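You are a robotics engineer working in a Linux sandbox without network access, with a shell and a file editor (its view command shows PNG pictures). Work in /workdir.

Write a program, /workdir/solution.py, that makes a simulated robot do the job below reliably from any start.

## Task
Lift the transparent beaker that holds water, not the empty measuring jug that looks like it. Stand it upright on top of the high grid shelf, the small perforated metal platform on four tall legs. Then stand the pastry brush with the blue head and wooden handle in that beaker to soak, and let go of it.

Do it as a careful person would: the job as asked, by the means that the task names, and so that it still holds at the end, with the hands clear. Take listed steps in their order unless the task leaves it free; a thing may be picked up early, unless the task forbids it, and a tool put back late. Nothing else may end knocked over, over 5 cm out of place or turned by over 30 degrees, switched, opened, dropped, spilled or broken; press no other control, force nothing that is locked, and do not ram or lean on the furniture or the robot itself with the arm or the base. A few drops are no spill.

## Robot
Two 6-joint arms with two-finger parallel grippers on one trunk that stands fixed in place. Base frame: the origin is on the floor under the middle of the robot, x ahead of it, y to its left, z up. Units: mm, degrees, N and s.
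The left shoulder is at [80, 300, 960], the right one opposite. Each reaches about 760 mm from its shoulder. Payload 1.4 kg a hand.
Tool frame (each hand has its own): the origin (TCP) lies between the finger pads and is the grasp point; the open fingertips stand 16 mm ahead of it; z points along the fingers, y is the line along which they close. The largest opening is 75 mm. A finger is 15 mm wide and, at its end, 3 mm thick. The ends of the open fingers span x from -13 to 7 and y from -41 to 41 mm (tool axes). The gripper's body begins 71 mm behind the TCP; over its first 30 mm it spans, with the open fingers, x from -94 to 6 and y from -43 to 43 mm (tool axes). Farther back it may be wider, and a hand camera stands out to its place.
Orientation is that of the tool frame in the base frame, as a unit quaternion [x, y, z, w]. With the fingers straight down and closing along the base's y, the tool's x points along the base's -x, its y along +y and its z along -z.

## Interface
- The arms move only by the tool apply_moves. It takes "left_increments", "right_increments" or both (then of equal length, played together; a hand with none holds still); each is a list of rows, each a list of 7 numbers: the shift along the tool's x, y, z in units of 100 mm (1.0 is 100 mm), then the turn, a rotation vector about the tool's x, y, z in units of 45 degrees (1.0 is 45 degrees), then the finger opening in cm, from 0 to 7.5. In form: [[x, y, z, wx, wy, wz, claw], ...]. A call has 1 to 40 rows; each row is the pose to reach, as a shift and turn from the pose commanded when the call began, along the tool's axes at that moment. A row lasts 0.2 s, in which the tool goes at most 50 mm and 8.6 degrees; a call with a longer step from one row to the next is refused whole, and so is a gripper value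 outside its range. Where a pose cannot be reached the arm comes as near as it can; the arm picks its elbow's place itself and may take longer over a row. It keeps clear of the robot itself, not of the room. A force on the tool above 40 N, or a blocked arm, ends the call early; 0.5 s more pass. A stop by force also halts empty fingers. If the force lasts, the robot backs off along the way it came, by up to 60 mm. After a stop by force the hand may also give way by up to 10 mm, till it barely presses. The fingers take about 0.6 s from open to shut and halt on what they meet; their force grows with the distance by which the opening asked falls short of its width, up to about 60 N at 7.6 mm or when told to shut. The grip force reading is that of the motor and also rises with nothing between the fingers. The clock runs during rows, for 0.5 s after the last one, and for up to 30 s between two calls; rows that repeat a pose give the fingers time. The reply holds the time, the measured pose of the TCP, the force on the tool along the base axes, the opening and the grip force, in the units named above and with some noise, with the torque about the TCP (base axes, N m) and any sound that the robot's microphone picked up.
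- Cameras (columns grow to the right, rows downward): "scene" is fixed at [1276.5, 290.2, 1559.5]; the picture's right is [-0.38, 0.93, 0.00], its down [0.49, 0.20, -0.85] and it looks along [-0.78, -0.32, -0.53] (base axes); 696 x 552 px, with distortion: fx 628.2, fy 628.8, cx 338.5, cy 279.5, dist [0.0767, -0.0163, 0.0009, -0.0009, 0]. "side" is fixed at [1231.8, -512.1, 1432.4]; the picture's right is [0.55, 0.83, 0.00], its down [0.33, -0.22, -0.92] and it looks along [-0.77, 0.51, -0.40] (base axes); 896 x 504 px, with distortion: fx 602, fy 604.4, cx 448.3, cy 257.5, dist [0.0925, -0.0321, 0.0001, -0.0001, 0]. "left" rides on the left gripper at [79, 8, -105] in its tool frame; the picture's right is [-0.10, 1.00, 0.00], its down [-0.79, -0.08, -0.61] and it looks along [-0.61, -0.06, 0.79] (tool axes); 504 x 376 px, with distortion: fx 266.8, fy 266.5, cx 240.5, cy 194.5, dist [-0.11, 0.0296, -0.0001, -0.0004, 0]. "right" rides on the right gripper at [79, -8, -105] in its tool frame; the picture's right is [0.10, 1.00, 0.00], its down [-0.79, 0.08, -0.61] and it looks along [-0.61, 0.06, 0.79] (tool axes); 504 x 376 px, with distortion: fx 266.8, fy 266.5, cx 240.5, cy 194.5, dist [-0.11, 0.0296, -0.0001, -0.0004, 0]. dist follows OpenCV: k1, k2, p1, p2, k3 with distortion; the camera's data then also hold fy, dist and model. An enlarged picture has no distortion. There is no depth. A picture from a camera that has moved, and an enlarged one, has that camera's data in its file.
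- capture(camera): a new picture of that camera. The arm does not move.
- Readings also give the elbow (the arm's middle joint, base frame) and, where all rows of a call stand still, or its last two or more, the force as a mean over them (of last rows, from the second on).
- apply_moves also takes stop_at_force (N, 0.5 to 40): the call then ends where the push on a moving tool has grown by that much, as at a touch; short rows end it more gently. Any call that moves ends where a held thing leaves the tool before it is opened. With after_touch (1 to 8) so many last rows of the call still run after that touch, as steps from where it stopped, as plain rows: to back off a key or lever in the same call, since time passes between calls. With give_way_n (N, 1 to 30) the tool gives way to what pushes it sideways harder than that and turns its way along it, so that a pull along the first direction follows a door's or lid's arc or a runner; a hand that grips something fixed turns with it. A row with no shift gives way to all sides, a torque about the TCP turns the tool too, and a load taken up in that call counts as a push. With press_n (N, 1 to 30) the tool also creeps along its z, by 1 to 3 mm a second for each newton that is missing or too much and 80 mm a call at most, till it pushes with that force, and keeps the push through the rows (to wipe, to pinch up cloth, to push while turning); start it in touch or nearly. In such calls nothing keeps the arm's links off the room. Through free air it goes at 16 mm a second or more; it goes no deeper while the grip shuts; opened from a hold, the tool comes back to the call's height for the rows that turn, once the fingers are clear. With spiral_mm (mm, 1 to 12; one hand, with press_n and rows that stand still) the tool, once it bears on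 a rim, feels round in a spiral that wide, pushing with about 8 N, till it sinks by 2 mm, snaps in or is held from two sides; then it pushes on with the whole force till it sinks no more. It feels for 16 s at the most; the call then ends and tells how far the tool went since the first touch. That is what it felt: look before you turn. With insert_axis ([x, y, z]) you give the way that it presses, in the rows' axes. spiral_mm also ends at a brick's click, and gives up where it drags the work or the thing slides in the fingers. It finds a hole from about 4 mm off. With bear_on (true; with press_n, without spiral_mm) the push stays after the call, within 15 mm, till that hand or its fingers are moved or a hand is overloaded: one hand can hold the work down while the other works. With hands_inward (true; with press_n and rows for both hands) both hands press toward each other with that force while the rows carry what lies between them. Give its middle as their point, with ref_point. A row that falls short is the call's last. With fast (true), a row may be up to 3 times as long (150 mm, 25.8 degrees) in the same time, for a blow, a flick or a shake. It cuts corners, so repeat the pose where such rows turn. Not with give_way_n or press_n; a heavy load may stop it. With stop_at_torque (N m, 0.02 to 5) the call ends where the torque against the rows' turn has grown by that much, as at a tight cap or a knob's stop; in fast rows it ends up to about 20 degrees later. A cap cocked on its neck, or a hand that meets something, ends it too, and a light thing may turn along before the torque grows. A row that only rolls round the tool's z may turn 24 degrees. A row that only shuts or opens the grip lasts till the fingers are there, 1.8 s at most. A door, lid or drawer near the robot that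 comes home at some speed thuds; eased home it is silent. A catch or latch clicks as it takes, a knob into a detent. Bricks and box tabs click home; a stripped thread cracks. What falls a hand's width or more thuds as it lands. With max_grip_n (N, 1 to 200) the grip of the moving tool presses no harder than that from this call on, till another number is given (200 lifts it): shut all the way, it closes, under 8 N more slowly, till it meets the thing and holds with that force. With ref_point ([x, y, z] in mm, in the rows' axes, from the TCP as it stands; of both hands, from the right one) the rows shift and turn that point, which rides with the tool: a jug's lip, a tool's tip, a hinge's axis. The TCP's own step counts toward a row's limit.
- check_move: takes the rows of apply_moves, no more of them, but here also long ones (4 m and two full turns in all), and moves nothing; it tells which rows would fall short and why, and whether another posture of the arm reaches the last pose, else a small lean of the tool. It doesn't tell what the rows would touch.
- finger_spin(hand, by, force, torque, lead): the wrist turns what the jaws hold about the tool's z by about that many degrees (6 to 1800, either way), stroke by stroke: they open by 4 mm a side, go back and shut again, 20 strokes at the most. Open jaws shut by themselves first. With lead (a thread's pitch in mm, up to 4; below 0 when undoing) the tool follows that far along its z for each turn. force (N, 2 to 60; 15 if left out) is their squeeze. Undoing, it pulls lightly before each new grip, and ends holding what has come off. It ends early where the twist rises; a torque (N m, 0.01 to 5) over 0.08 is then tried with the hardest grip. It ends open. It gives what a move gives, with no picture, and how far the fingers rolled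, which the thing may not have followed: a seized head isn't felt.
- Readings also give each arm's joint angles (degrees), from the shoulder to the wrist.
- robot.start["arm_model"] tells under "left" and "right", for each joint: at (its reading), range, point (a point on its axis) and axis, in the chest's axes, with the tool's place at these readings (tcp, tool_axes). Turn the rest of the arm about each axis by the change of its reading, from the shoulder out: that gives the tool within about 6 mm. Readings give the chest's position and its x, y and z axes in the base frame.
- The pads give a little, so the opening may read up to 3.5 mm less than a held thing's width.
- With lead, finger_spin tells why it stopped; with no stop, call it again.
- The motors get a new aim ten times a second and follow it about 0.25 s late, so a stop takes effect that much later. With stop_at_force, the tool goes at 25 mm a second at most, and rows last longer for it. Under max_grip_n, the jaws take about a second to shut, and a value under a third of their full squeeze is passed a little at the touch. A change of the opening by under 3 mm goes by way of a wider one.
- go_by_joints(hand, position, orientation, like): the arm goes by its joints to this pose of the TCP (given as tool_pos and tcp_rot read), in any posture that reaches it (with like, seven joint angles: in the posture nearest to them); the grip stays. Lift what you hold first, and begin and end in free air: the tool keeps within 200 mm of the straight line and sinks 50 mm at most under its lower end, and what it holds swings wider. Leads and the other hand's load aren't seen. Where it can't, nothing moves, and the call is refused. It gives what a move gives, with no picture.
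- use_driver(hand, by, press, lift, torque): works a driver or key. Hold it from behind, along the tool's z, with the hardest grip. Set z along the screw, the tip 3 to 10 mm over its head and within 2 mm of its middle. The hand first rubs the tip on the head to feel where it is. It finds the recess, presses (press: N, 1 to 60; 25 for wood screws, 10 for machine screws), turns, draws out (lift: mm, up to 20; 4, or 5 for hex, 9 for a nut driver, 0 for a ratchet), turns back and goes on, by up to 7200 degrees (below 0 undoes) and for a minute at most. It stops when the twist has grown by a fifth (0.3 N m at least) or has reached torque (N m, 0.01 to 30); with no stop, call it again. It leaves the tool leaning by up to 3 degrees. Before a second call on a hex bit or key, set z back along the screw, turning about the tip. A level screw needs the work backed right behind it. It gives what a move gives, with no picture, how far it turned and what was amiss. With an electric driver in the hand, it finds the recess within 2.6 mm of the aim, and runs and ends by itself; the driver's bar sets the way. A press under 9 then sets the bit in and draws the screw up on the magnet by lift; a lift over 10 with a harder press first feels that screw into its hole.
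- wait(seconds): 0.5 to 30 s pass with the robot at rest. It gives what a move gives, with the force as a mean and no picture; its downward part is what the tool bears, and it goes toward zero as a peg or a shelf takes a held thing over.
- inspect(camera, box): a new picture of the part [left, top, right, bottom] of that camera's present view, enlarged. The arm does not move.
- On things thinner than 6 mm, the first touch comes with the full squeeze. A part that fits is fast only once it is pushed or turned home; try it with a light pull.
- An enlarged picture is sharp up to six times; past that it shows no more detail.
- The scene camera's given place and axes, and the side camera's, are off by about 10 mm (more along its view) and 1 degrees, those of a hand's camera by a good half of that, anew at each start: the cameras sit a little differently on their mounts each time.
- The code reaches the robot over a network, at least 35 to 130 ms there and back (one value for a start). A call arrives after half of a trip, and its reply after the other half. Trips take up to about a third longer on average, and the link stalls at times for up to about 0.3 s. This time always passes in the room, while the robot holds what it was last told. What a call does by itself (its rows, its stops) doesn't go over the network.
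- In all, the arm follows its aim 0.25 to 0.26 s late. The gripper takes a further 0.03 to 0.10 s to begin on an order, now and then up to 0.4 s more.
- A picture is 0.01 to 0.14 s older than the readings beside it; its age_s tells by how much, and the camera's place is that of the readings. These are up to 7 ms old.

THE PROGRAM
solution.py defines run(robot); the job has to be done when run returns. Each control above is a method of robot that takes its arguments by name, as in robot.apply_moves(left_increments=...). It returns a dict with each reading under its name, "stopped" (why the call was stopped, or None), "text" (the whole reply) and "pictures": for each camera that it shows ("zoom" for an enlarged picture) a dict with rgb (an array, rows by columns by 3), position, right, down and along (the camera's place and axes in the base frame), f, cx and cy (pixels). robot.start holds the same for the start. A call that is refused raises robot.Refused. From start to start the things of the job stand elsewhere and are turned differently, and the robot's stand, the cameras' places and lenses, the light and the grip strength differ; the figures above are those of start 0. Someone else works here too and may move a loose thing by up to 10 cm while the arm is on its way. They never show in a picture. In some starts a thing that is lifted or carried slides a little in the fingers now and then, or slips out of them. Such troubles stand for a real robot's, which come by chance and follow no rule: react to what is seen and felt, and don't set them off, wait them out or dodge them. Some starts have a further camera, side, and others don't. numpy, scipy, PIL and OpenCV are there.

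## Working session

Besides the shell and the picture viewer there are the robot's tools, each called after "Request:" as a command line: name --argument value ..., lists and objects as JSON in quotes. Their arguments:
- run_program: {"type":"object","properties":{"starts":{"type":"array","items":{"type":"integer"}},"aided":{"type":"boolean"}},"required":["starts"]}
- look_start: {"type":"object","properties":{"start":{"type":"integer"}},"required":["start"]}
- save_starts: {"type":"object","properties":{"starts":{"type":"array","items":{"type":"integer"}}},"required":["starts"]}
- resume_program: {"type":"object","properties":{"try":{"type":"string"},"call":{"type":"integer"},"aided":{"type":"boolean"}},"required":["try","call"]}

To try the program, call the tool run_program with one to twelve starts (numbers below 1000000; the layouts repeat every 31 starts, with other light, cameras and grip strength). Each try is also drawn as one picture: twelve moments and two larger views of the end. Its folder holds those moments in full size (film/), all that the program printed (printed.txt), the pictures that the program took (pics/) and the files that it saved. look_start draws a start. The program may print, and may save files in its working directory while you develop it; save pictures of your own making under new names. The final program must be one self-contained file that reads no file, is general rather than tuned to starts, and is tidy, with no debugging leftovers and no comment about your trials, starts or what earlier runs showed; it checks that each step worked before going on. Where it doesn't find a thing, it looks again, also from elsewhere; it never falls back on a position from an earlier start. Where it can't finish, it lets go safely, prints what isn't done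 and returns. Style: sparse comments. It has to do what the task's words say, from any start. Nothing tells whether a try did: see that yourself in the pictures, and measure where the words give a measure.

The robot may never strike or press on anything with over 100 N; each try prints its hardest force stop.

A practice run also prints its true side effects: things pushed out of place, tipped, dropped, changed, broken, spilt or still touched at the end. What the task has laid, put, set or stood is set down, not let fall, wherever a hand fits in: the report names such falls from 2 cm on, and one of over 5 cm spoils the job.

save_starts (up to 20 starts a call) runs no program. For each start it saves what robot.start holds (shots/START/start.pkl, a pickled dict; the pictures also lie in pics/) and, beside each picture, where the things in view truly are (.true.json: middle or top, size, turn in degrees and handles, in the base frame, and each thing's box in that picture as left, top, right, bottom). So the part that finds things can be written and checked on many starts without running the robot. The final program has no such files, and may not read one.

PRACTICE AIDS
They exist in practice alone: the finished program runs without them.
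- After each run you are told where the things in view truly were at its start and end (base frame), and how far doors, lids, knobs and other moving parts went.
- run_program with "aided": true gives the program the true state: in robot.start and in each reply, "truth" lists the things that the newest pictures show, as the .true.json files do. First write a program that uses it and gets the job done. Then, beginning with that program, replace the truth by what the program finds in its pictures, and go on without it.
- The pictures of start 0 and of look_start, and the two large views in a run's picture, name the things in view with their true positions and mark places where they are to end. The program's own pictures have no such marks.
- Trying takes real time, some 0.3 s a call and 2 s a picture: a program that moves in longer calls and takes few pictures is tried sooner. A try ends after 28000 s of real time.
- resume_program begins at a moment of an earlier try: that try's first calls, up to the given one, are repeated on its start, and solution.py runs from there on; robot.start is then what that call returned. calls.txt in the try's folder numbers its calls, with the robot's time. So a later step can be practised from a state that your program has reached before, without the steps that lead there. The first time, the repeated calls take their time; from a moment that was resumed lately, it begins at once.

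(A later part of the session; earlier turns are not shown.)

Request:
run_program --starts '[1,9,16,18,20,21,25,8]' --aided true

```text
start 1: the program ran to its end; ended at 1077 s after 401 calls; force stops 0; side effects: none; picture: runs/028_start1/film.png
truly, at the start (base frame, mm): transparent beaker middle [694.0, -86.0, 928.0], turned 173.0 degrees; high grid shelf top [581.0, -252.0, 1041.0], turned 0.0 degrees; pastry brush middle [518.0, 99.0, 866.0], turned -79.0 degrees; beaker top [681.0, -84.0, 877.0], turned 173.0 degrees; measuring cup middle [707.0, 296.0, 877.0], turned 0.0 degrees; wax paper box lid middle [722.0, 520.0, 919.0], turned to 18.6 degrees (shut 0.0, open 130.0); wax paper box middle [719.0, 532.0, 886.0], turned 18.0 degrees; wax paper roll middle [718.0, 534.0, 883.0], turned 18.0 degrees; measuring cup middle [771.0, 108.0, 875.0], turned 63.0 degrees; measuring cup middle [778.0, 113.0, 882.0], turned 63.0 degrees
truly, at the end (base frame, mm): transparent beaker middle [590.0, -243.0, 1096.0], turned -137.0 degrees; high grid shelf top [581.0, -252.0, 1041.0], turned 0.0 degrees; pastry brush middle [551.0, -276.0, 1136.0], turned 40.0 degrees; beaker top [581.0, -252.0, 1045.0], turned -137.0 degrees; measuring cup middle [707.0, 296.0, 877.0], turned 0.0 degrees
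truly, parts that move: wax paper box lid turns from 0 (shut) to 130 (open) degrees: 18.6 at the start, 18.6 to 18.6 on the way, 18.6 at the end
left hand): the held thing left the tool; the commanded pose is now the measured one
    foundb [499.   98.3 868.3] 99 views 30 err [-2.  3.  2.] axis 5 
pick left place 105.0 pitch 57.0 lean 0.0 twist 0.0 score 0.0
    #30 left sightb [1.51] moved [-1.6 -1.8 -0.2] [ 0. -0. -2.] err [-4.  1.  2.] axis 4 
    #31 left sightb [1.29] moved [-0.4 -0.9  0.6] [ 0.  0. -0.] err [-4.  1.  3.] axis 4 
    down [-0.4 -0.3  8.4  8.5] q [-18.  44.  68.  55. -29.  58.] trim [ 0.1  0.2 -0.2  0.1 -0.   0. ] 
    shut  open left 20.0
the left arm was stopped: stopped in row 9 (left hand): the held thing left the tool; the commanded pose is now the measured one
the brush was not seen well in the hand
    foundb [498.1  88.1 867.5] 97 views 36 err [-2.  3.  2.] axis 2 
pick left place 105.0 pitch 57.0 lean 0.0 twist 0.0 score 0.0
    #36 left sightb [1.38] moved [-0.9 -2.5 -0.8] [ 0.  0. -0.] err [-2.  1.  1.] axis 2 
    #37 left sightb [1.44] moved [ 0.7  0.3 -0.6] [-0. -0. -0.] err [-2.  1.  0.] axis 2 
    down [-0.4 -0.3  8.8  8.9] q [-19.  43.  70.  54. -30.  57.] trim [-0.  -0.3  0.  -0.2  0.  -0.2] 
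    shut  open left 28.9
    foundb [495.9  84.8 866.8] 97 views 41 err [1. 2. 1.] axis 2 
pick left place 105.0 pitch 57.0 lean 0.0 twist 0.0 score 0.0
    #41 left sightb [1.42] moved [-1.7 -2.4  1.3] [-0. -0.  0.] err [-1. -0.  2.] axis 2 
    #42 left sightb [1.46] moved [ 0.8  0.7 -1. ] [ 0.  0. -1.] err [0. 0. 1.] axis 2 
    down [-0.6 -0.4  8.5  8.7] q [-19.  43.  70.  54. -30.  57.] trim [ 0.1  0.1 -0.6  0.3 -0.1  0.1] 
    shut  open left 28.3
    #43 right sightb [1.79] moved [-12.7   2.3   0.2] [-2. -0. -0.] err [2. 3. 0.] axis 2 
handover [165.4  -0.   -5.2] z [-0.1  0.   1. ] y [ 0. -1.  0.] at [552.8  80.9 980.5] score -0.6
    #44 right sightb [1.03] moved [ 1.7 -0.2 -1.3] [-0.  1.  1.] err [ 4.  1. -1.] axis 1 
    #45 right sightb [0.98] moved [ 0.5 -0.1  1.9] [ 0.  0. -0.] err [4. 0. 1.] axis 2 
    taken  open left 16.0 open right 16.6
    #46 left sightb [1.39] moved [ 0.6 -1.4 -0.3] [ 3. -2.  0.] err [ 1. -1. -2.] axis 1 
    #47 left sightb [1.35, 1.42] moved [-1.3 -3.6 -0.5] [1. 0. 0.] err [-0. -5. -2.] axis 1 
    confirm [1.39, 1.21] [ 0.6  1.1 -0.6]
    dipped [559.0, -277.0, 1144.0] [1045.0, 1244.0] 73 err [ 1. -7. -3.] axis 1  open right 16.6
    #49 right final [1.25, 0.67] moved [-4.2  7.1 -8.2] [49.  6. -1.] err [ 2. -1. -0.] axis 0 [13.3  7.   9.5]
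    confirm [1.51, 0.6] [ 0.6 -2.  -0.1]
Done: the brush soaks in the beaker on the shelf.

start 9: the program ran to its end; ended at 816 s after 273 calls; force stops 0; side effects: none; picture: runs/028_start9/film.png
truly, at the start (base frame, mm): transparent beaker middle [744.0, 20.0, 928.0], turned -143.0 degrees; high grid shelf top [581.0, -152.0, 1041.0], turned 0.0 degrees; pastry brush middle [601.0, 216.0, 866.0], turned 139.0 degrees; measuring cup middle [707.0, 396.0, 877.0], turned 0.0 degrees; measuring cup middle [771.0, 208.0, 875.0], turned 63.0 degrees; measuring cup middle [778.0, 213.0, 882.0], turned 63.0 degrees
truly, at the end (base frame, mm): transparent beaker middle [576.0, -140.0, 1096.0], turned -70.0 degrees; high grid shelf top [581.0, -152.0, 1041.0], turned 0.0 degrees; pastry brush middle [557.0, -184.0, 1138.0], turned 41.0 degrees; beaker top [581.0, -152.0, 1045.0], turned -70.0 degrees; measuring cup middle [707.0, 396.0, 877.0], turned 0.0 degrees
truly, parts that move: upright clamp screw turns from 0 (shut) to 3700 (open) degrees: 7.3 at the start, 7.3 to 7.3 on the way, 7.3 at the end; upright clamp handle slides from 0 (shut) to -43 (open) mm: 0 at the start, 0 to 0 on the way, 0 at the end; upright clamp pad slides from -58 (shut) to 42 (open) mm: 0.1 at the start, 0.1 to 0.1 on the way, 0.1 at the end; wax paper box lid turns from 0 (shut) to 130 (open) degrees: 18.6 at the start, 18.6 to 18.6 on the way, 18.6 at the end
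731.5  11.6 877.2] -143 views 8 true [733.0, 12.0, 877.0] -143.0 0 
plan left 24.0 [-38.9 -32.7 108.6] pitch 15 1.8 1.2 [672.7  56.7 872.4] -83
    sight ev 1.04 handle 0.36/0.45 moved [-2.4  1.2 -1.4] tilt 0
    sight ev 1.20 handle 0.89/0.90 moved [ 0.8  2.4 -0.8] tilt 0
    shut  open left 5.1
    raised  open left 5.1
    sight ev 0.78 handle 0.90/0.90 moved [-0.8 -3.3 -3.7] tilt 2
    hover true [668.0, 55.0, 887.0] -97.0 0  open left 5.2
    borne  open left 5.2
    found seen [667.6  57.6 876.3] -98 views 15 true [668.0, 55.0, 887.0] -97.0 0 
plan left 34.0 [-86.5   0.   70. ] pitch 20 9.0 8.1 [ 581.9 -152.2 1039.4] -70
    sight ev 0.57 handle 1.00/1.00 moved [-1.6 -0.7  0.2] tilt 0
    sight ev 0.52 handle 0.99/1.00 moved [ 0.4 -1.7  0.3] tilt 0
    shut  open left 17.6
    raised  open left 17.6
    sight ev 0.53 handle 0.60/0.60 moved [ 2.1 -2.  -1.3] tilt 2
    sight ev 0.63 handle 0.60/0.60 moved [-0.   0.3 -0.3] tilt 2
    hover true [580.0, -152.0, 1084.0] -70.0 1  open left 17.6
    borne  open left 17.6
    found seen [ 578.9 -152.2 1044.1] -72 views 21 true [581.0, -152.0, 1045.0] -70.0 0 
    foundb [599.  215.2 865.8] -42 views 24 err [-1. -2. -0.] axis 3 
pick left place 105.0 pitch 57.0 lean 0.0 twist 0.0 score 0.0
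    #24 left sightb [1.38] moved [ 0.5 -0.5 -0.1] [0. 0. 1.] err [-0. -2. -0.] axis 2 
    #25 left sightb [1.52] moved [ 1.   0.5 -0. ] [-0. -0.  0.] err [ 0. -2. -0.] axis 2 
    down [ 0.7  0.8 10.3 10.4] q [ -6.  51.  59.  44. -18.  30.] trim [ 0.1  0.1 -0.2  0.2 -0.2  0.2] 
    shut  open left 17.8
    #26 right sightb [1.73] moved [-4.   0.8 -1.4] [-0.  1. -1.] err [-2.  0. -3.] axis 1 
handover [165.4  -5.2   0. ] z [-0.1  1.  -0. ] y [0. 0. 1.] at [ 583.   237.6 1025.5] score -0.4
    #27 right sightb [1.08] moved [1.6 5.5 1.7] [ 0. -0. -2.] err [-0.  4. -1.] axis 1 
    #28 right sightb [0.99] moved [-0.2  1.1 -0.3] [ 0. -0. -0.] err [-0.  5. -1.] axis 2 
    taken  open left 17.8 open right 8.2
    #29 left sightb [1.51] moved [ 3.  -7.9 -0.3] [-1. -0.  2.] err [ 3. -2. -1.] axis 1 
    #30 left sightb [1.48, 1.4] moved [-0.7  0.3  1.7] [ 1. -1.  0.] err [ 1. -1.  1.] axis 1 
    confirm [1.34, 1.37] [ 0.4 -0.6  0.7]
    dipped [559.0, -176.0, 1145.0] [1045.0, 1245.0] 77 err [ 2. -2.  1.] axis 1  open right 8.2
    #32 right final [1.3, 0.72] moved [-7.6 -5.4 -8.6] [-44.   3.  -4.] err [-2. -2. -0.] axis 1 [17.5  6.3  7.5]
    confirm [1.39, 1.17] [-0.8  1.7  0.9]
Done: the brush soaks in the beaker on the shelf.

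start 16: the program ran to its end; ended at 1361 s after 419 calls; force stops 0; side effects: pastry brush on the floor; wax box was pushed out of place; cup half was pushed out of place; wax box lid was changed; picture: runs/028_start16/film.png
truly, at the start (base frame, mm): transparent beaker middle [706.0, -79.0, 928.0], turned -87.0 degrees; high grid shelf top [581.0, -252.0, 1041.0], turned 0.0 degrees; pastry brush middle [520.0, 28.0, 866.0], turned -90.0 degrees; beaker top [707.0, -92.0, 877.0], turned -87.0 degrees; measuring cup middle [707.0, 296.0, 877.0], turned 0.0 degrees; wax paper box lid middle [722.0, 520.0, 919.0], turned to 18.6 degrees (shut 0.0, open 130.0); wax paper box middle [719.0, 532.0, 886.0], turned 18.0 degrees; wax paper roll middle [718.0, 534.0, 883.0], turned 18.0 degrees; measuring cup middle [771.0, 108.0, 875.0], turned 63.0 degrees; measuring cup middle [778.0, 113.0, 882.0], turned 63.0 degrees
truly, at the end (base frame, mm): transparent beaker middle [570.0, -251.0, 1096.0], turned 1.0 degrees; high grid shelf top [581.0, -252.0, 1041.0], turned 0.0 degrees; pastry brush middle [-580.0, -132.0, 15.0], turned 34.0 degrees; beaker top [584.0, -251.0, 1045.0], turned 1.0 degrees; measuring cup middle [552.0, 413.0, 877.0], turned 42.0 degrees
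truly, parts that move: wax paper box lid turns from 0 (shut) to 130 (open) degrees: 18.6 at the start, -0 to 18.6 on the way, -0 at the end; upright clamp screw turns from 0 (shut) to 3700 (open) degrees: 7.3 at the start, 7.3 to 7.3 on the way, 7.3 at the end
0 [-86.5   0.   70. ] pitch 25 8.3 8.0 [655.5 -46.7 873.2] -27
    sight ev 1.08 handle 1.00/1.00 moved [3.3 2.5 2.3] tilt 0
    sight ev 0.88 handle 0.91/0.92 moved [-1.2 -3.   1.8] tilt 0
    shut  open left 17.1
    raised  open left 17.3
    sight ev 0.89 handle 0.70/0.70 moved [  7.9   8.7 -12.7] tilt 2
    hover true [655.0, -40.0, 879.0] -23.0 4  open left 17.5
    borne  open left 17.5
    found seen [649.8 -41.7 879.2] -30 views 14 true [654.0, -42.0, 877.0] -29.0 0 
plan right 34.0 [-86.5   0.   70. ] pitch 25 9.5 9.5 [ 582.6 -252.9 1040. ] 0
    sight ev 0.81 handle 0.98/1.00 moved [-3.1  2.6  0.2] tilt 0
    sight ev 0.59 handle 0.99/0.99 moved [ 1.5 -3.1 -0.8] tilt 0
    shut  open right 17.8
    raised  open right 17.8
    sight ev 0.78 handle 0.60/0.60 moved [ 0.3  0.5 -0.3] tilt 1
    sight ev 0.71 handle 0.60/0.60 moved [-0.8  0.8 -0.7] tilt 1
    hover true [584.0, -250.0, 1086.0] 1.0 1  open right 17.8
    borne  open right 17.8
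    found seen [ 586.  -251.6 1044.2] -1 views 20 true [584.0, -251.0, 1045.0] 1.0 0 
    foundb [518.4  26.7 867. ] 91 views 23 err [-1.  2.  1.] axis 2 
pick left place 105.0 pitch 57.0 lean 0.0 twist 0.0 score 0.0
    #23 left sightb [1.13] moved [ 0.5 -0.1  0.6] [-0. -0. -0.] err [-1.  1.  2.] axis 2 
    #24 left sightb [1.13] moved [-0.7  0.1  0.5] [ 0.  0. -0.] err [-2.  2.  2.] axis 2 
    down [-1.5 -0.7  9.1  9.8] q [-22.  62.  37.  61. -34.  55.] trim [-0.7 -2.5  3.   1.4  1.1  2.4] 
    shut 
the fingers did not get the brush
    foundb [506.7  29.  868.4] 97 views 28 err [-1.  2.  2.] axis 2 
pick left place 105.0 pitch 57.0 lean 0.0 twist 0.0 score 0.0
    #28 left sightb [1.18] moved [-0.2 -0.8 -0.2] [-0.  0. -1.] err [-1.  2.  2.] axis 2 
    #29 left sightb [1.08] moved [-0.1 -0.3  0.3] [ 0. -0. -0.] err [-1.  1.  2.] axis 3 
    down [-1.7 -1.2  8.6  9.1] q [-24.  55.  50.  52. -31.  49.] trim [-0.8 -2.4  2.2  2.7  1.2  3. ] 
    shut 
the fingers did not get the brush
    foundb [497.   27.  866.4] 102 views 33 err [-4.  1.  1.] axis 1 
pick left place 105.0 pitch 57.0 lean 0.0 twist 0.0 score 0.0
    #33 left sightb [1.18] moved [-1.   2.2  0.6] [ 0. -0. -0.] err [-5.  3.  2.] axis 0 
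    #34 left sightb [1.13] moved [-0.2 -0.7  1. ] [-0.  0. -0.] err [-5.  2.  3.] axis 1 
    down [-1.9 -1.4  8.6  9.1] q [-25.  49.  63.  41. -28.  42.] trim [-0.8 -2.5  2.1  2.7  0.8  3. ] 
    shut 
the fingers did not get the brush
Not done: standing the brush in the beaker, because the brush was not found.

start 18: the program ran to its end; ended at 1320 s after 470 calls; force stops 0; side effects: none; picture: runs/028_start18/film.png
truly, at the start (base frame, mm): transparent beaker middle [768.0, -27.0, 928.0], turned 106.0 degrees; high grid shelf top [631.0, -202.0, 1041.0], turned 0.0 degrees; pastry brush middle [598.0, 31.0, 866.0], turned 96.0 degrees; beaker top [764.0, -14.0, 877.0], turned 106.0 degrees; measuring cup middle [757.0, 346.0, 877.0], turned 0.0 degrees; measuring cup middle [821.0, 158.0, 875.0], turned 63.0 degrees; measuring cup middle [828.0, 163.0, 882.0], turned 63.0 degrees
truly, at the end (base frame, mm): transparent beaker middle [629.0, -216.0, 1096.0], turned 61.0 degrees; high grid shelf top [631.0, -202.0, 1041.0], turned 0.0 degrees; pastry brush middle [608.0, -174.0, 1138.0], turned -41.0 degrees; beaker top [636.0, -204.0, 1045.0], turned 61.0 degrees; measuring cup middle [757.0, 346.0, 877.0], turned 0.0 degrees
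truly, parts that move: wax paper box lid turns from 0 (shut) to 130 (open) degrees: 18.6 at the start, 18.6 to 18.6 on the way, 18.6 at the end
6.5   0.   70. ] pitch 20 8.4 7.5 [ 632.3 -203.8 1039.5] 60
    sight ev 1.14 handle 0.99/1.00 moved [2.6 1.6 2. ] tilt 0
    sight ev 0.99 handle 0.92/0.93 moved [ 1.8 -3.5  1. ] tilt 0
    shut  open right 17.5
    raised  open right 17.5
    sight ev 0.90 handle 0.59/0.60 moved [-0.5  2.6  0.2] tilt 2
    sight ev 0.94 handle 0.58/0.60 moved [-3.5  0.6 -2.5] tilt 5
    hover true [632.0, -204.0, 1083.0] 61.0 1  open right 17.5
    borne  open right 17.5
    found seen [ 634.3 -203.  1044.6] 61 views 40 true [636.0, -204.0, 1045.0] 61.0 0 
    foundb [589.6  34.5 870.8] -89 views 43 err [-3. -8.  5.] axis 7 
pick left place 105.0 pitch 48.0 lean 0.0 twist 15.0 score -0.9
    #43 left sightb [0.97] moved [-0.4  6.  -0.2] [ 0. -0.  3.] err [-4. -2.  5.] axis 6 
    #44 left sightb [1.13] moved [-0.2 -0.5 -1.2] [ 0.  0. -1.] err [-4. -3.  4.] axis 6 
    down [ 1.5  2.8 13.7 15.1] q [-18.  54.  55.  36. -39.  39.] trim [-0.1  0.   0.3  1.2 -0.2 -0.2] 
    shut  open left 19.4
the left arm was stopped: stopped in row 15 (left hand): the held thing left the tool; the commanded pose is now the measured one
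    foundb [582.8  32.  867.8] -78 views 48 err [-1. -5.  2.] axis 3 
pick left place 105.0 pitch 54.0 lean 0.0 twist 15.0 score -0.4
    #48 left sightb [1.21] moved [-0.   2.3 -0.1] [-0.  0.  1.] err [-1. -3.  2.] axis 3 
    #49 left sightb [1.4] moved [ 1.1 -0.1  0.4] [-0.  0. -0.] err [ 0. -3.  2.] axis 3 
    down [ 1.3  1.3 11.7 11.8] q [-22.  53.  55.  37. -26.  30.] trim [-0.1 -0.3 -0.   0.5 -0.1 -0.1] 
    shut  open left 18.5
    #50 right sightb [1.54] moved [ 2.4 -5.4 -0.8] [-16.   3.   1.] err [ 1. -8. -1.] axis 1 
handover [164.2  -4.4   0. ] z [ 0.2  1.  -0. ] y [0. 0. 1.] at [ 597.5   39.8 1040.7] score -0.6
    #51 right sightb [0.69] moved [-0.5 -0.6  1.6] [ 0. -0.  0.] err [-0. -6. -0.] axis 1 
    #52 right sightb [0.73] moved [-0.3 -0.4  0.6] [ 0. -1. -0.] err [-1. -7.  0.] axis 1 
    taken  open left 18.5 open right 10.0
    #53 left sightb [1.68] moved [-5.2  4.4 -1.9] [-1. -1. -1.] err [-4. -2. -4.] axis 2 
    #54 left sightb [1.67, 1.79] moved [-0.5  0.5 -2.3] [-4.  1.  0.] err [-4. -1. -6.] axis 1 
    confirm [0.85, 0.73] [ 2.6 -6.8 -1.4]
    dipped [613.0, -182.0, 1143.0] [1045.0, 1241.0] 114 err [-2. -1. -4.] axis 2  open right 8.1
    #56 right final [0.88, 0.89] moved [ 6.6 -3.3 15.5] [31. -0. -3.] err [5. 0. 1.] axis 1 [ 6.   7.2 12.1]
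    confirm [1.04, 0.98] [0.1 3.8 0.7]
Done: the brush soaks in the beaker on the shelf.

start 20: the program ran to its end; ended at 964 s after 327 calls; force stops 0; side effects: none; picture: runs/028_start20/film.png
truly, at the start (base frame, mm): transparent beaker middle [701.0, -62.0, 928.0], turned -169.0 degrees; high grid shelf top [581.0, -252.0, 1041.0], turned 0.0 degrees; pastry brush middle [585.0, 101.0, 866.0], turned 33.0 degrees; beaker top [688.0, -65.0, 877.0], turned -169.0 degrees; measuring cup middle [707.0, 296.0, 877.0], turned 0.0 degrees; wax paper box lid middle [722.0, 520.0, 919.0], turned to 18.6 degrees (shut 0.0, open 130.0); wax paper box middle [719.0, 532.0, 886.0], turned 18.0 degrees; measuring cup middle [771.0, 108.0, 875.0], turned 63.0 degrees; measuring cup middle [778.0, 113.0, 882.0], turned 63.0 degrees
truly, at the end (base frame, mm): transparent beaker middle [575.0, -242.0, 1096.0], turned -44.0 degrees; high grid shelf top [581.0, -252.0, 1041.0], turned 0.0 degrees; pastry brush middle [554.0, -273.0, 1135.0], turned 41.0 degrees; beaker top [584.0, -252.0, 1045.0], turned -44.0 degrees; measuring cup middle [707.0, 296.0, 877.0], turned 0.0 degrees
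truly, parts that move: wax paper box lid turns from 0 (shut) to 130 (open) degrees: 18.6 at the start, 18.6 to 18.6 on the way, 18.6 at the end; upright clamp screw turns from 0 (shut) to 3700 (open) degrees: 7.3 at the start, 7.3 to 7.3 on the way, 7.3 at the end
77.7] -113 views 15 true [663.0, -8.0, 877.0] -114.0 0 
plan right 24.0 [-48.4 -23.3 105.8] pitch 20 4.6 4.4 [660.1  -5.3 872.8] -53
    sight ev 0.96 handle 0.59/0.60 moved [-2.1  0.1  0.6] tilt 0
    sight ev 1.15 handle 0.84/0.90 moved [ 1.7 -1.1  1.6] tilt 0
    shut  open right 6.0
    raised  open right 5.9
    sight ev 1.09 handle 1.00/1.00 moved [-2.4  5.3 -1.8] tilt 2
    hover true [661.0, -7.0, 882.0] -59.0 0  open right 6.1
    borne  open right 6.1
    found seen [661.4  -7.1 877.7] -57 views 21 true [662.0, -9.0, 877.0] -59.0 0 
plan right 34.0 [-86.5   0.   70. ] pitch 25 8.3 8.2 [ 581.2 -253.4 1040. ] -40
    sight ev 1.07 handle 0.99/1.00 moved [-1.2  1.7  1.8] tilt 0
    sight ev 1.18 handle 0.92/0.97 moved [-1.8  0.3 -0.3] tilt 0
    shut  open right 17.2
    raised  open right 17.4
    sight ev 0.99 handle 0.57/0.60 moved [-2.9 -2.5  0.5] tilt 1
    sight ev 1.01 handle 0.60/0.60 moved [ 0.2  0.4 -0.6] tilt 1
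    hover true [585.0, -252.0, 1089.0] -44.0 0  open right 17.4
    borne  open right 17.4
    found seen [ 584.6 -252.4 1045.4] -43 views 27 true [584.0, -252.0, 1045.0] -44.0 0 
    foundb [584.5 101.9 862.9] -147 views 30 err [-0. -1. -3.] axis 1 
pick left place 120.0 pitch 48.0 lean 0.0 twist 0.0 score -0.8
    #30 left sightb [1.26] moved [-1.2  3.7  1.2] [ 0. -0.  0.] err [-1.  3. -2.] axis 1 
    #31 left sightb [1.08] moved [-0.5  0.6  1.7] [-0. -0.  0.] err [-2.  3. -0.] axis 2 
    down [ 6.6  7.7 18.2 19.4] q [-29.  61.  40.  60.  36. -56.] trim [-0.1 -0.8  1.3 -0.9  0.1  0.1] 
    shut  open left 16.0
    #32 right sightb [1.45] moved [ 1.5 -3.5  1.2] [ 3. -0.  0.] err [ 1. -1.  0.] axis 1 
handover [179.4  -0.   -5.2] z [-0.1  0.   1. ] y [ 0. -1.  0.] at [588.5  88.  990.4] score -0.6
    #33 right sightb [0.91] moved [ 0.5  3.  -0.2] [-0. -0.  0.] err [ 1. -2. -1.] axis 0 
    #34 right sightb [0.95] moved [ 0.1  0.1 -0.7] [ 0.  0. -0.] err [ 1. -2. -2.] axis 0 
    taken  open left 16.0 open right 17.0
    #35 left sightb [1.41] moved [ 4.9 -1.8  5.5] [ 1. -0. -0.] err [-0. -3. -1.] axis 2 
    #36 left sightb [1.34, 1.64] moved [0.6 5.7 3.5] [-3. -0. -0.] err [0. 3. 3.] axis 2 
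    confirm [1.37, 1.31] [ 2.4  0.  -1.4]
    dipped [562.0, -274.0, 1144.0] [1045.0, 1243.0] 71 err [1. 1. 2.] axis 1  open right 16.9
    #38 right final [1.33, 0.71] moved [ -0.7   1.  -16.3] [45.  6.  1.] err [ 6. -2. -2.] axis 1 [ 2.6 13.8 12. ]
    confirm [1.5, 1.11] [-2.3  1.3  0.6]
Done: the brush soaks in the beaker on the shelf.

start 21: the program ran to its end; ended at 3719 s after 1048 calls; force stops 0; side effects: beaker tipped; pastry brush on the floor; spilled 149 ml or g; something was spilt; picture: runs/028_start21/film.png
truly, at the start (base frame, mm): transparent beaker middle [668.0, -89.0, 928.0], turned -86.0 degrees; high grid shelf top [581.0, -252.0, 1041.0], turned 0.0 degrees; pastry brush middle [516.0, 57.0, 866.0], turned 88.0 degrees; measuring cup middle [707.0, 296.0, 877.0], turned 0.0 degrees; wax paper box lid middle [722.0, 520.0, 919.0], turned to 18.6 degrees (shut 0.0, open 130.0); wax paper box middle [719.0, 532.0, 886.0], turned 18.0 degrees; wax paper roll middle [718.0, 534.0, 883.0], turned 18.0 degrees; measuring cup middle [771.0, 108.0, 875.0], turned 63.0 degrees; measuring cup middle [778.0, 113.0, 882.0], turned 63.0 degrees
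truly, at the end (base frame, mm): transparent beaker middle [621.0, -221.0, 1085.0], turned 25.0 degrees; high grid shelf top [581.0, -252.0, 1041.0], turned 0.0 degrees; beaker top [656.0, -261.0, 1083.0], turned 25.0 degrees; measuring cup middle [707.0, 296.0, 877.0], turned 0.0 degrees; wax paper box lid middle [722.0, 520.0, 919.0], turned to 18.6 degrees (shut 0.0, open 130.0)
truly, parts that move: wax paper box lid turns from 0 (shut) to 130 (open) degrees: 18.6 at the start, 18.6 to 18.6 on the way, 18.6 at the end
left place 105.0 pitch 57.0 lean 0.0 twist 0.0 score 0.0
    #43 left sightb [1.47] moved [ 4.  -0.8  1.1] [-0. -0.  1.] err [-1.  1.  0.] axis 1 
    #44 left sightb [1.13] moved [0.7 0.5 0.4] [ 0. -0.  1.] err [-1.  2.  1.] axis 1 
    down [-1.7  1.8  7.7 11.2] q [-23.  55.  49.  64. -31.  82.] trim [ 0.1 -1.7  3.  -1.   0.  -1.6] 
    shut 
the fingers did not get the brush
    foundb [494.3  79.1 865.2] -97 views 48 err [-2.  1.  0.] axis 1 
pick left place 105.0 pitch 57.0 lean 0.0 twist 0.0 score 0.0
    #48 left sightb [1.42] moved [ 1.7 -0.8  0.6] [-0.  0. -0.] err [-1.  0.  1.] axis 1 
    #49 left sightb [1.49] moved [-1.  -1.  -0.2] [ 0. -0. -1.] err [-1.  1.  1.] axis 1 
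    down [-1.2 -0.9  8.2  8.5] q [-23.  48.  61.  61. -31.  74.] trim [ 0.3 -1.9  3.   0.1 -0.   0.4] 
    shut  open left 9.3
    #50 right sightb [1.36] moved [-4.6  0.9 -3.8] [21.  9. -1.] err [ 4.  1. -3.] axis 2 
handover [165.4  -5.2   0. ] z [-0.1  1.  -0. ] y [0. 0. 1.] at [ 561.5  123.4 1063.6] score -0.7
    #51 right sightb [0.65] moved [ 0.5 -0.8  0.5] [ 0. -1.  0.] err [ 3.  0. -4.] axis 1 
    #52 right sightb [0.7] moved [-0.7  3.7 -0.4] [ 0. -0.  1.] err [ 3.  4. -4.] axis 1 
    taken  open left 8.0 open right 16.7
    #53 left sightb [0.57] moved [ 0.1 -2.9  1.1] [ 0. -0.  2.] err [ 3. -0.  2.] axis 3 
    #54 left sightb [1.18, 1.43] moved [-2.3  0.7  0.2] [58. -2. -3.] err [1. 2. 1.] axis 1 
    confirm [-0.49, -0.84] [ 9.   9.9 -0.7]
the beaker of water was not found
    #75 left sightb [1.53] moved [ 0.2 -2.   2.1] [1. 1. 1.] err [1. 3. 2.] axis 1 
    #76 left sightb [1.5, 1.33] moved [-2.1 -1.7 -1. ] [-1. -1.  1.] err [-0.  0.  1.] axis 2 
    confirm [-0.25, -0.83] [ 4.1 -2.7  1.4]
the beaker of water was not found
    #96 left sightb [1.51] moved [ 1.1 -1.  -0. ] [-8.  0.  0.] err [ 2. -1.  0.] axis 1 
    #97 left sightb [1.53, 1.63] moved [-1.2 -1.6 -4.2] [-5.  1.  0.] err [ 0. -1. -5.] axis 2 
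    confirm [-0.59, -0.83] [-0.5  4.9 -3. ]
the beaker of water was not found
    #118 right final [-0.41, -0.79] moved [ 1.5  9.4 29.9] [-118.  -31.  -18.] err [915. 697.  23.] axis 91 [ 13.4 -16.1  14.6]
    #119 left final [-0.29, -0.82, -0.86] moved [-11.7   8.4  30.3] [-79. -46. -11.] err [ 706.  728. -516.] axis 92 [ 31.9 -25.5  16.5]
    #120 right final [-0.31, -0.84, -0.86, -1.05] moved [-11.9   8.3  30.3] [-75. -46.  -9.] err [ 711.  687. -563.] axis 92 [ 31.8 -24.8  15.9]
Not done: standing the brush in the beaker, because the brush was not found.

start 25: the program ran to its end; ended at 1241 s after 434 calls; force stops 0; side effects: none; picture: runs/028_start25/film.png
truly, at the start (base frame, mm): transparent beaker middle [700.0, -14.0, 928.0], turned -179.0 degrees; high grid shelf top [581.0, -202.0, 1041.0], turned 0.0 degrees; pastry brush middle [519.0, 39.0, 866.0], turned -85.0 degrees; beaker top [687.0, -14.0, 877.0], turned -179.0 degrees; measuring cup middle [707.0, 346.0, 877.0], turned 0.0 degrees; measuring cup middle [771.0, 158.0, 875.0], turned 63.0 degrees; measuring cup middle [778.0, 163.0, 882.0], turned 63.0 degrees; wax paper box lid middle [722.0, 570.0, 919.0], turned to 18.6 degrees (shut 0.0, open 130.0); wax paper box middle [719.0, 582.0, 886.0], turned 18.0 degrees; wax paper roll middle [718.0, 584.0, 883.0], turned 18.0 degrees
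truly, at the end (base frame, mm): transparent beaker middle [632.0, 127.0, 920.0], turned -66.0 degrees; high grid shelf top [581.0, -202.0, 1041.0], turned 0.0 degrees; pastry brush middle [519.0, 39.0, 866.0], turned -85.0 degrees; beaker top [637.0, 102.0, 874.0], turned -66.0 degrees; measuring cup middle [707.0, 346.0, 877.0], turned 0.0 degrees
truly, parts that move: wax paper box lid turns from 0 (shut) to 130 (open) degrees: 18.6 at the start, 18.6 to 18.6 on the way, 18.6 at the end; upright clamp screw turns from 0 (shut) to 3700 (open) degrees: 7.3 at the start, 7.3 to 7.3 on the way, 7.3 at the end; upright clamp handle slides from 0 (shut) to -43 (open) mm: 0 at the start, 0 to 0 on the way, 0 at the end; upright clamp pad slides from -58 (shut) to 42 (open) mm: 0.1 at the start, 0.1 to 0.1 on the way, 0.1 at the end
ft 4.9
    found seen [682.8 -12.  877.8] -76 views 21 true [681.0, -11.0, 877.0] -74.0 0 
plan left 34.0 [-86.5   0.   86. ] pitch 15 8.8 8.2 [ 578.  -205.1 1042.1] -45
    sight ev 0.93 handle 1.00/1.00 moved [-1.5  1.1  2.2] tilt 0
    sight ev 0.89 handle 1.00/1.00 moved [-0.8 -1.6 -0.9] tilt 0
    shut  open left 20.4
    raised  open left 20.5
    sight ev 0.74 handle 0.58/0.70 moved [ -8.4  31.9 -24.9] tilt 17
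    sight ev 0.93 handle 0.70/0.70 moved [-0.7  3.8  0.7] tilt 18
    hover true [677.0, -3.0, 901.0] -76.0 12  open left 20.5
    borne  open left 20.5
the beaker is not held well
    found seen [681.5 -13.9 879.1] -66 views 27 true [680.0, -15.0, 877.0] -67.0 0 
plan left 34.0 [-86.5   0.   86. ] pitch 15 8.8 8.4 [ 578.6 -204.9 1041.6] -45
    sight ev 1.09 handle 1.00/1.00 moved [-2.1 -1.9  0.5] tilt 0
    sight ev 0.91 handle 1.00/1.00 moved [ 0.  -1.4 -0. ] tilt 0
    shut  open left 20.3
    raised  open left 20.1
    sight ev 0.01 handle 0.67/0.70 moved [0.6 2.2 4.8] tilt 3
    sight ev 0.04 handle 0.60/0.70 moved [ -6.2  17.9 -14.7] tilt 9
    hover true [657.0, 52.0, 898.0] -67.0 35  open left 16.7
    borne  open left 16.7
the beaker is not held well
    found seen [650.1  52.9 877.8] -65 views 33 true [651.0, 55.0, 877.0] -65.0 0 
plan left 34.0 [-86.5   0.   86. ] pitch 15 8.8 8.3 [ 578.7 -204.7 1041.5] -45
    sight ev 1.03 handle 1.00/1.00 moved [-0.9 -0.4 -0.7] tilt 0
    sight ev 0.81 handle 1.00/1.00 moved [1.1 0.2 1.3] tilt 0
    shut  open left 19.9
    raised  open left 19.5
    sight ev 0.06 handle 0.53/0.70 moved [ -9.6  19.2 -16.2] tilt 11
    sight ev 0.05 handle 0.55/0.70 moved [ 3.2 -0.9  7.8] tilt 5
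    hover true [628.0, 99.0, 892.0] -66.0 24  open left 19.5
    borne  open left 19.2
the beaker is not held well
    found seen [648.8  58.9 877.6] -68 views 39 true [651.0, 62.0, 877.0] -66.0 0 
plan left 34.0 [-86.5   0.   86. ] pitch 15 8.8 8.3 [ 579.  -204.6 1041.4] -45
    sight ev 0.98 handle 0.99/1.00 moved [ 0.5  1.3 -1. ] tilt 0
    sight ev 0.90 handle 0.97/0.97 moved [ 1.4 -0.3  2.6] tilt 0
    shut  open left 20.7
    raised  open left 20.5
    sight ev 0.30 handle 0.54/0.75 moved [-11.4  19.6 -19.5] tilt 11
    sight ev 0.84 handle 0.67/0.70 moved [-3.2 18.6 -5. ] tilt 20
    hover true [630.0, 98.0, 898.0] -68.0 29  open left 16.8
    borne  open left 16.8
the beaker is not held well
Not done: standing the beaker on the shelf and standing the brush in the beaker, because the beaker of water was not found.

start 8: the program ran to its end; ended at 755 s after 254 calls; force stops 0; side effects: none; picture: runs/028_start8/film.png
truly, at the start (base frame, mm): transparent beaker middle [733.0, -25.0, 928.0], turned 173.0 degrees; high grid shelf top [631.0, -202.0, 1041.0], turned 0.0 degrees; pastry brush middle [592.0, 96.0, 866.0], turned -86.0 degrees; beaker top [720.0, -23.0, 877.0], turned 173.0 degrees; measuring cup middle [757.0, 346.0, 877.0], turned 0.0 degrees; measuring cup middle [821.0, 158.0, 875.0], turned 63.0 degrees; measuring cup middle [828.0, 163.0, 882.0], turned 63.0 degrees
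truly, at the end (base frame, mm): transparent beaker middle [644.0, -205.0, 1096.0], turned 161.0 degrees; high grid shelf top [631.0, -202.0, 1041.0], turned 0.0 degrees; pastry brush middle [593.0, -204.0, 1136.0], turned 1.0 degrees; beaker top [631.0, -201.0, 1045.0], turned 161.0 degrees; measuring cup middle [757.0, 346.0, 877.0], turned 0.0 degrees
truly, parts that move: wax paper box lid turns from 0 (shut) to 130 (open) degrees: 18.6 at the start, 18.6 to 18.6 on the way, 18.6 at the end
31.  -44.  104.2] pitch 22 5.4 5.3 [ 631.6 -202.1 1039.2] 160
    sight ev 0.58 handle 0.35/0.50 moved [-1.8  1.3  2.7] tilt 0
    sight ev 0.53 handle 0.58/0.90 moved [-0.7  1.9 -1. ] tilt 0
    shut  open right 6.6
    raised  open right 6.2
    sight ev 0.60 handle 0.82/1.00 moved [1.1 6.3 1.7] tilt 1
    sight ev 0.68 handle 0.88/0.95 moved [ 1.3 -0.9 -0.9] tilt 1
    hover true [630.0, -200.0, 1080.0] 160.0 1  open right 5.6
    borne  open right 5.6
    found seen [ 630.6 -199.4 1044.8] 162 views 14 true [631.0, -201.0, 1045.0] 161.0 0 
    foundb [591.8  95.5 865.3] 94 views 17 err [-0.  0. -1.] axis 1 
pick left place 105.0 pitch 48.0 lean 0.0 twist 15.0 score -0.9
    #17 left sightb [1.41] moved [-1.1  0.5  0.6] [-0. -0. -0.] err [-2.  1. -0.] axis 1 
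    #18 left sightb [1.52] moved [-0.8  0.5  1.2] [-0.  0.  0.] err [-2.  1.  1.] axis 1 
    down [-0.1  0.2 11.5 11.8] q [-13.  59.  46.  52. -38.  53.] trim [ 0.1  0.5 -0.8  0.6 -0.1  0.3] 
    shut  open left 16.6
the left arm was stopped: stopped in row 13 (left hand): the held thing left the tool; the commanded pose is now the measured one
    foundb [591.7  86.8 862.5] 107 views 22 err [ 2. -2. -3.] axis 1 
pick left place 105.0 pitch 51.0 lean 0.0 twist 0.0 score -0.4
    #22 left sightb [1.13] moved [ 0.3  3.3 -0.3] [0. 0. 1.] err [ 3.  1. -4.] axis 1 
    #23 left sightb [0.93] moved [0.3 0.1 1.1] [ 0.  0. -0.] err [ 3.  1. -3.] axis 1 
    down [-0.   0.9 11.4 12.3] q [-14.  59.  45.  52. -37.  52.] trim [ 0.2 -0.2 -1.1  0.3 -0.1 -0. ] 
    shut  open left 18.4
    #24 right sightb [1.69] moved [-3.1 -0.1 -2.2] [-3. -2.  0.] err [-0. -1. -0.] axis 2 
handover [165.4  -0.   -5.2] z [-0.1  0.   1. ] y [ 0. -1.  0.] at [ 580.8   87.2 1025.6] score -0.5
    #25 right sightb [0.97] moved [-1.6  0.1 -3.1] [ 0. -1. -0.] err [-1.  1. -3.] axis 2 
    #26 right sightb [0.95] moved [-0.3 -0.2 -0.5] [-0. -0.  0.] err [-2.  1. -5.] axis 0 
    taken  open left 17.5 open right 16.7
    #27 left sightb [1.59] moved [ 2.3 -0.6  0.8] [10. -3.  0.] err [-1.  2.  0.] axis 0 
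    #28 left sightb [1.58, 1.84] moved [ 0.9  1.6 -0.2] [-4. -0.  1.] err [1. 2. 0.] axis 1 
    confirm [0.44, 1.08] [ 2.6 -2.6 -0.3]
    dipped [600.0, -201.0, 1141.0] [1045.0, 1237.0] 64 err [1. 1. 1.] axis 1  open right 16.8
    #30 right final [1.21, 0.66] moved [  4.2  -0.5 -10.7] [-18.   4.  -0.] err [ 7.  0. -0.] axis 1 [ 9.2 -1.7 13. ]
    confirm [1.27, 0.45] [-2.2 -0.1  0.7]
Done: the brush soaks in the beaker on the shelf.
```

```bash
cd /workdir && for s in 21 25 16; do echo "=== $s"; cut -c1-170 runs/028_start$s/printed.txt | head -64; done
```

```text
=== 21
off [-0.2  0.3 -0.3] 7
    found seen [668.4 -99.7 877.1] -86 views 9 true None -86.0 0 
plan left 34.0 [-86.5   0.   70. ] pitch 25 8.9 8.9 [680.2 -99.4 872.8] -26
    sight ev 0.57 handle 1.00/1.00 moved [ 0.4 -2.8 -0.4] tilt 0
    sight ev 0.68 handle 1.00/1.00 moved [ 0.3 -0.   0.7] tilt 0
    shut  open left 18.5
    raised  open left 18.7
    sight ev 0.65 handle 0.60/0.60 moved [5.6 9.3 2.5] tilt 0
    hover true [678.0, -100.0, 889.0] -18.0 2  open left 18.3
    borne  open left 18.3
    found seen [679.9 -99.3 877.9] -19 views 14 true [678.0, -101.0, 877.0] -19.0 0 
plan right 34.0 [-86.5   0.   70. ] pitch 25 9.6 9.6 [ 580.9 -251.2 1040. ] 5
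    sight ev 0.93 handle 1.00/1.00 moved [-2.5 -2.6 -1.3] tilt 0
    sight ev 0.70 handle 1.00/1.00 moved [-1.   2.1 -0.5] tilt 0
    shut  open right 17.8
    raised  open right 17.8
    sight ev 0.74 handle 0.60/0.60 moved [ 3.7 -1.   2.5] tilt 1
    sight ev 0.72 handle 0.60/0.60 moved [-0.3 -0.1 -0.4] tilt 1
    hover true [582.0, -253.0, 1083.0] 5.0 1  open right 17.8
    borne  open right 17.7
    found seen [ 584.8 -249.6 1044.5] 6 views 20 true [581.0, -251.0, 1045.0] 4.0 0 
    foundb [497.2  80.3 860.4] -94 views 23 err [-4.  2. -6.] axis 1 
pick left place 105.0 pitch 57.0 lean 0.0 twist 0.0 score 0.0
    #23 left sightb [0.85] moved [ 0.6 -1.8  0.7] [-0.  0. -1.] err [-4. -0. -5.] axis 1 
    #24 left sightb [0.8] moved [ 0.7 -0.4  1.3] [ 0. -0. -1.] err [-3. -0. -4.] axis 1 
    down [-1.1  4.5  7.8 13.4] q [-27.  63.  32.  64. -26.  71.] trim [ 0.4 -1.7  3.  -0.5 -0.3  0.1] 
    shut 
the fingers did not get the brush
    foundb [499.2  83.6 862.8] -95 views 28 err [-8.  3. -3.] axis 2 
pick left place 105.0 pitch 57.0 lean 0.0 twist 0.0 score 0.0
    #28 left sightb [0.97] moved [ 0.4 -2.7  0.8] [ 0. -0.  1.] err [-8.  1. -2.] axis 2 
    #29 left sightb [1.05] moved [3.9 1.2 2.5] [0. 0. 1.] err [-4.  2.  0.] axis 2 
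    down [-1.7  2.   7.8 11.6] q [-22.  53.  52.  61. -31.  79.] trim [ 0.1 -1.9  3.  -1.   0.1 -1.7] 
    shut 
the fingers did not get the brush
    foundb [496.8  78.3 863.8] -95 views 33 err [-2.  2. -2.] axis 1 
pick left place 105.0 pitch 57.0 lean 0.0 twist 0.0 score 0.0
    #33 left sightb [1.45] moved [ 2.6 -1.6  0.9] [-0. -0. -0.] err [ 0. -0. -1.] axis 1 
    #34 left sightb [1.15] moved [0.8 0.4 0.2] [0. 0. 0.] err [ 1.  1. -0.] axis 1 
    down [-1.6  2.3  7.7 11.6] q [-23.  54.  51.  62. -30.  80.] trim [ 0.1 -1.8  3.  -1.   0.  -1.6] 
    shut 
the fingers did not get the brush
    foundb [495.3  79.5 864.7] -97 views 38 err [-4.  1. -0.] axis 1 
pick left place 105.0 pitch 57.0 lean 0.0 twist 0.0 score 0.0
    #38 left sightb [1.45] moved [ 2.8 -0.7  1. ] [ 0. -0.  0.] err [-1.  0.  1.] axis 1 
    #39 left sightb [1.16] moved [-0.2  1.   0. ] [0. 0. 1.] err [-1.  1.  1.] axis 2 
    down [-1.5  2.1  7.7 11.3] q [-23.  54.  49.  64. -30.  81.] trim [ 0.2 -1.7  3.  -0.9  0.  -1.7] 
    shut 
the fingers did not get the brush
    foundb [495.5  82.1 864.3] -98 views 43 err [-5.  2. -1.] axis 0 
pick left place 105.0 pitch 57.0 lean 0.0 twist 0.0 score 0.0
    #43 left sightb [1.47] moved [ 4.  -0.8  1.1] [-0. -0.  1.] err [-1.  1.  0.] axis 1 
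    #44 left sightb [1.13] moved [0.7 0.5 0.4] [ 0. -0.  1.] err [-1.  2.  1.] axis 1 
    down [-1.7  1.8  7.7 11.2] q [-23.  55.  49.  64. -31.  82.] trim [ 0.1 -1.7  3.  -1.   0.  -1.6] 
    shut 
the fingers did not get the brush
    foundb [494.3  79.1 865.2] -97 views 48 err [-2.  1.  0.] axis 1 
pick left place 105.0 pitch 57.0 lean 0.0 twist 0.0 score 0.0
    #48 left sightb [1.42] moved [ 1.7 -0.8  0.6] [-0.  0. -0.] err [-1.  0.  1.] axis 1 
    #49 left sightb [1.49] moved [-1.  -1.  -0.2] [ 0. -0. -1.] err [-1.  1.  1.] axis 1 
    down [-1.2 -0.9  8.2  8.5] q [-23.  48.  61.  61. -31.  74.] trim [ 0.3 -1.9  3.   0.1 -0.   0.4] 
    shut  open left 9.3
    #50 right sightb [1.36] moved [-4.6  0.9 -3.8] [21.  9. -1.] err [ 4.  1. -3.] axis 2 
handover [165.4  -5.2   0. ] z [-0.1  1.  -0. ] y [0. 0. 1.] at [ 561.5  123.4 1063.6] score -0.7
=== 25
off [-1.8 -2.7 -0.4] 7
    found seen [686.2 -14.2 877.4] -179 views 9 true [687.0, -14.0, 877.0] -179.0 0 
plan left 24.0 [-37.1 -38.7 107.2] pitch 17 4.2 3.8 [660.4 -17.  873. ] -119
    sight ev 1.30 handle 0.69/0.70 moved [1.5 3.8 0.5] tilt 0
    sight ev 1.18 handle 1.00/1.00 moved [ 1.  -3.7  1.4] tilt 0
    shut  open left 6.1
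    raised  open left 5.4
the left arm was stopped: stopped in row 19 (left hand): the held thing left the tool; the commanded pose is now the measured one
    found seen [681.5 -11.8 878.6] -131 views 14 true [678.0, -10.0, 877.0] -131.0 0 
plan left 24.0 [ 43.3 -31.7 107.2] pitch 17 3.9 3.8 [679.7 -14.6 874.2] -71
    sight ev 0.89 handle 0.00/0.00 moved [-1.4  2.6  1. ] tilt 0
    sight ev 0.57 handle 0.00/0.00 moved [-2.3 -1.1  0.3] tilt 0
    shut  open left 4.9
    raised  open left 4.8
    sight ev 0.78 handle 0.00/0.00 moved [ 2.4 -3.2 -2.3] tilt 2
    hover true [678.0, -10.0, 877.0] -74.0 1  open left 4.8
    borne  open left 4.9
    found seen [682.8 -12.  877.8] -76 views 21 true [681.0, -11.0, 877.0] -74.0 0 
plan left 34.0 [-86.5   0.   86. ] pitch 15 8.8 8.2 [ 578.  -205.1 1042.1] -45
    sight ev 0.93 handle 1.00/1.00 moved [-1.5  1.1  2.2] tilt 0
    sight ev 0.89 handle 1.00/1.00 moved [-0.8 -1.6 -0.9] tilt 0
    shut  open left 20.4
    raised  open left 20.5
    sight ev 0.74 handle 0.58/0.70 moved [ -8.4  31.9 -24.9] tilt 17
    sight ev 0.93 handle 0.70/0.70 moved [-0.7  3.8  0.7] tilt 18
    hover true [677.0, -3.0, 901.0] -76.0 12  open left 20.5
    borne  open left 20.5
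the beaker is not held well
    found seen [681.5 -13.9 879.1] -66 views 27 true [680.0, -15.0, 877.0] -67.0 0 
plan left 34.0 [-86.5   0.   86. ] pitch 15 8.8 8.4 [ 578.6 -204.9 1041.6] -45
    sight ev 1.09 handle 1.00/1.00 moved [-2.1 -1.9  0.5] tilt 0
    sight ev 0.91 handle 1.00/1.00 moved [ 0.  -1.4 -0. ] tilt 0
    shut  open left 20.3
    raised  open left 20.1
    sight ev 0.01 handle 0.67/0.70 moved [0.6 2.2 4.8] tilt 3
    sight ev 0.04 handle 0.60/0.70 moved [ -6.2  17.9 -14.7] tilt 9
    hover true [657.0, 52.0, 898.0] -67.0 35  open left 16.7
    borne  open left 16.7
the beaker is not held well
    found seen [650.1  52.9 877.8] -65 views 33 true [651.0, 55.0, 877.0] -65.0 0 
plan left 34.0 [-86.5   0.   86. ] pitch 15 8.8 8.3 [ 578.7 -204.7 1041.5] -45
    sight ev 1.03 handle 1.00/1.00 moved [-0.9 -0.4 -0.7] tilt 0
    sight ev 0.81 handle 1.00/1.00 moved [1.1 0.2 1.3] tilt 0
    shut  open left 19.9
    raised  open left 19.5
    sight ev 0.06 handle 0.53/0.70 moved [ -9.6  19.2 -16.2] tilt 11
    sight ev 0.05 handle 0.55/0.70 moved [ 3.2 -0.9  7.8] tilt 5
    hover true [628.0, 99.0, 892.0] -66.0 24  open left 19.5
    borne  open left 19.2
the beaker is not held well
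    found seen [648.8  58.9 877.6] -68 views 39 true [651.0, 62.0, 877.0] -66.0 0 
plan left 34.0 [-86.5   0.   86. ] pitch 15 8.8 8.3 [ 579.  -204.6 1041.4] -45
    sight ev 0.98 handle 0.99/1.00 moved [ 0.5  1.3 -1. ] tilt 0
    sight ev 0.90 handle 0.97/0.97 moved [ 1.4 -0.3  2.6] tilt 0
    shut  open left 20.7
    raised  open left 20.5
    sight ev 0.30 handle 0.54/0.75 moved [-11.4  19.6 -19.5] tilt 11
    sight ev 0.84 handle 0.67/0.70 moved [-3.2 18.6 -5. ] tilt 20
    hover true [630.0, 98.0, 898.0] -68.0 29  open left 16.8
    borne  open left 16.8
the beaker is not held well
Not done: standing the beaker on the shelf and standing the brush in the beaker, because the beaker of water was not found.
=== 16
off [ 1.5  0.1 -1.2] 7
    found seen [702.  -91.8 878.4] -87 views 9 true [707.0, -92.0, 877.0] -87.0 0 
plan left 34.0 [-86.5   0.   70. ] pitch 25 8.3 8.0 [655.5 -46.7 873.2] -27
    sight ev 1.08 handle 1.00/1.00 moved [3.3 2.5 2.3] tilt 0
    sight ev 0.88 handle 0.91/0.92 moved [-1.2 -3.   1.8] tilt 0
    shut  open left 17.1
    raised  open left 17.3
    sight ev 0.89 handle 0.70/0.70 moved [  7.9   8.7 -12.7] tilt 2
    hover true [655.0, -40.0, 879.0] -23.0 4  open left 17.5
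    borne  open left 17.5
    found seen [649.8 -41.7 879.2] -30 views 14 true [654.0, -42.0, 877.0] -29.0 0 
plan right 34.0 [-86.5   0.   70. ] pitch 25 9.5 9.5 [ 582.6 -252.9 1040. ] 0
    sight ev 0.81 handle 0.98/1.00 moved [-3.1  2.6  0.2] tilt 0
    sight ev 0.59 handle 0.99/0.99 moved [ 1.5 -3.1 -0.8] tilt 0
    shut  open right 17.8
    raised  open right 17.8
    sight ev 0.78 handle 0.60/0.60 moved [ 0.3  0.5 -0.3] tilt 1
    sight ev 0.71 handle 0.60/0.60 moved [-0.8  0.8 -0.7] tilt 1
    hover true [584.0, -250.0, 1086.0] 1.0 1  open right 17.8
    borne  open right 17.8
    found seen [ 586.  -251.6 1044.2] -1 views 20 true [584.0, -251.0, 1045.0] 1.0 0 
    foundb [518.4  26.7 867. ] 91 views 23 err [-1.  2.  1.] axis 2 
pick left place 105.0 pitch 57.0 lean 0.0 twist 0.0 score 0.0
    #23 left sightb [1.13] moved [ 0.5 -0.1  0.6] [-0. -0. -0.] err [-1.  1.  2.] axis 2 
    #24 left sightb [1.13] moved [-0.7  0.1  0.5] [ 0.  0. -0.] err [-2.  2.  2.] axis 2 
    down [-1.5 -0.7  9.1  9.8] q [-22.  62.  37.  61. -34.  55.] trim [-0.7 -2.5  3.   1.4  1.1  2.4] 
    shut 
the fingers did not get the brush
    foundb [506.7  29.  868.4] 97 views 28 err [-1.  2.  2.] axis 2 
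pick left place 105.0 pitch 57.0 lean 0.0 twist 0.0 score 0.0
    #28 left sightb [1.18] moved [-0.2 -0.8 -0.2] [-0.  0. -1.] err [-1.  2.  2.] axis 2 
    #29 left sightb [1.08] moved [-0.1 -0.3  0.3] [ 0. -0. -0.] err [-1.  1.  2.] axis 3 
    down [-1.7 -1.2  8.6  9.1] q [-24.  55.  50.  52. -31.  49.] trim [-0.8 -2.4  2.2  2.7  1.2  3. ] 
    shut 
the fingers did not get the brush
    foundb [497.   27.  866.4] 102 views 33 err [-4.  1.  1.] axis 1 
pick left place 105.0 pitch 57.0 lean 0.0 twist 0.0 score 0.0
    #33 left sightb [1.18] moved [-1.   2.2  0.6] [ 0. -0. -0.] err [-5.  3.  2.] axis 0 
    #34 left sightb [1.13] moved [-0.2 -0.7  1. ] [-0.  0. -0.] err [-5.  2.  3.] axis 1 
    down [-1.9 -1.4  8.6  9.1] q [-25.  49.  63.  41. -28.  42.] trim [-0.8 -2.5  2.1  2.7  0.8  3. ] 
    shut 
the fingers did not get the brush
Not done: standing the brush in the beaker, because the brush was not found.
```

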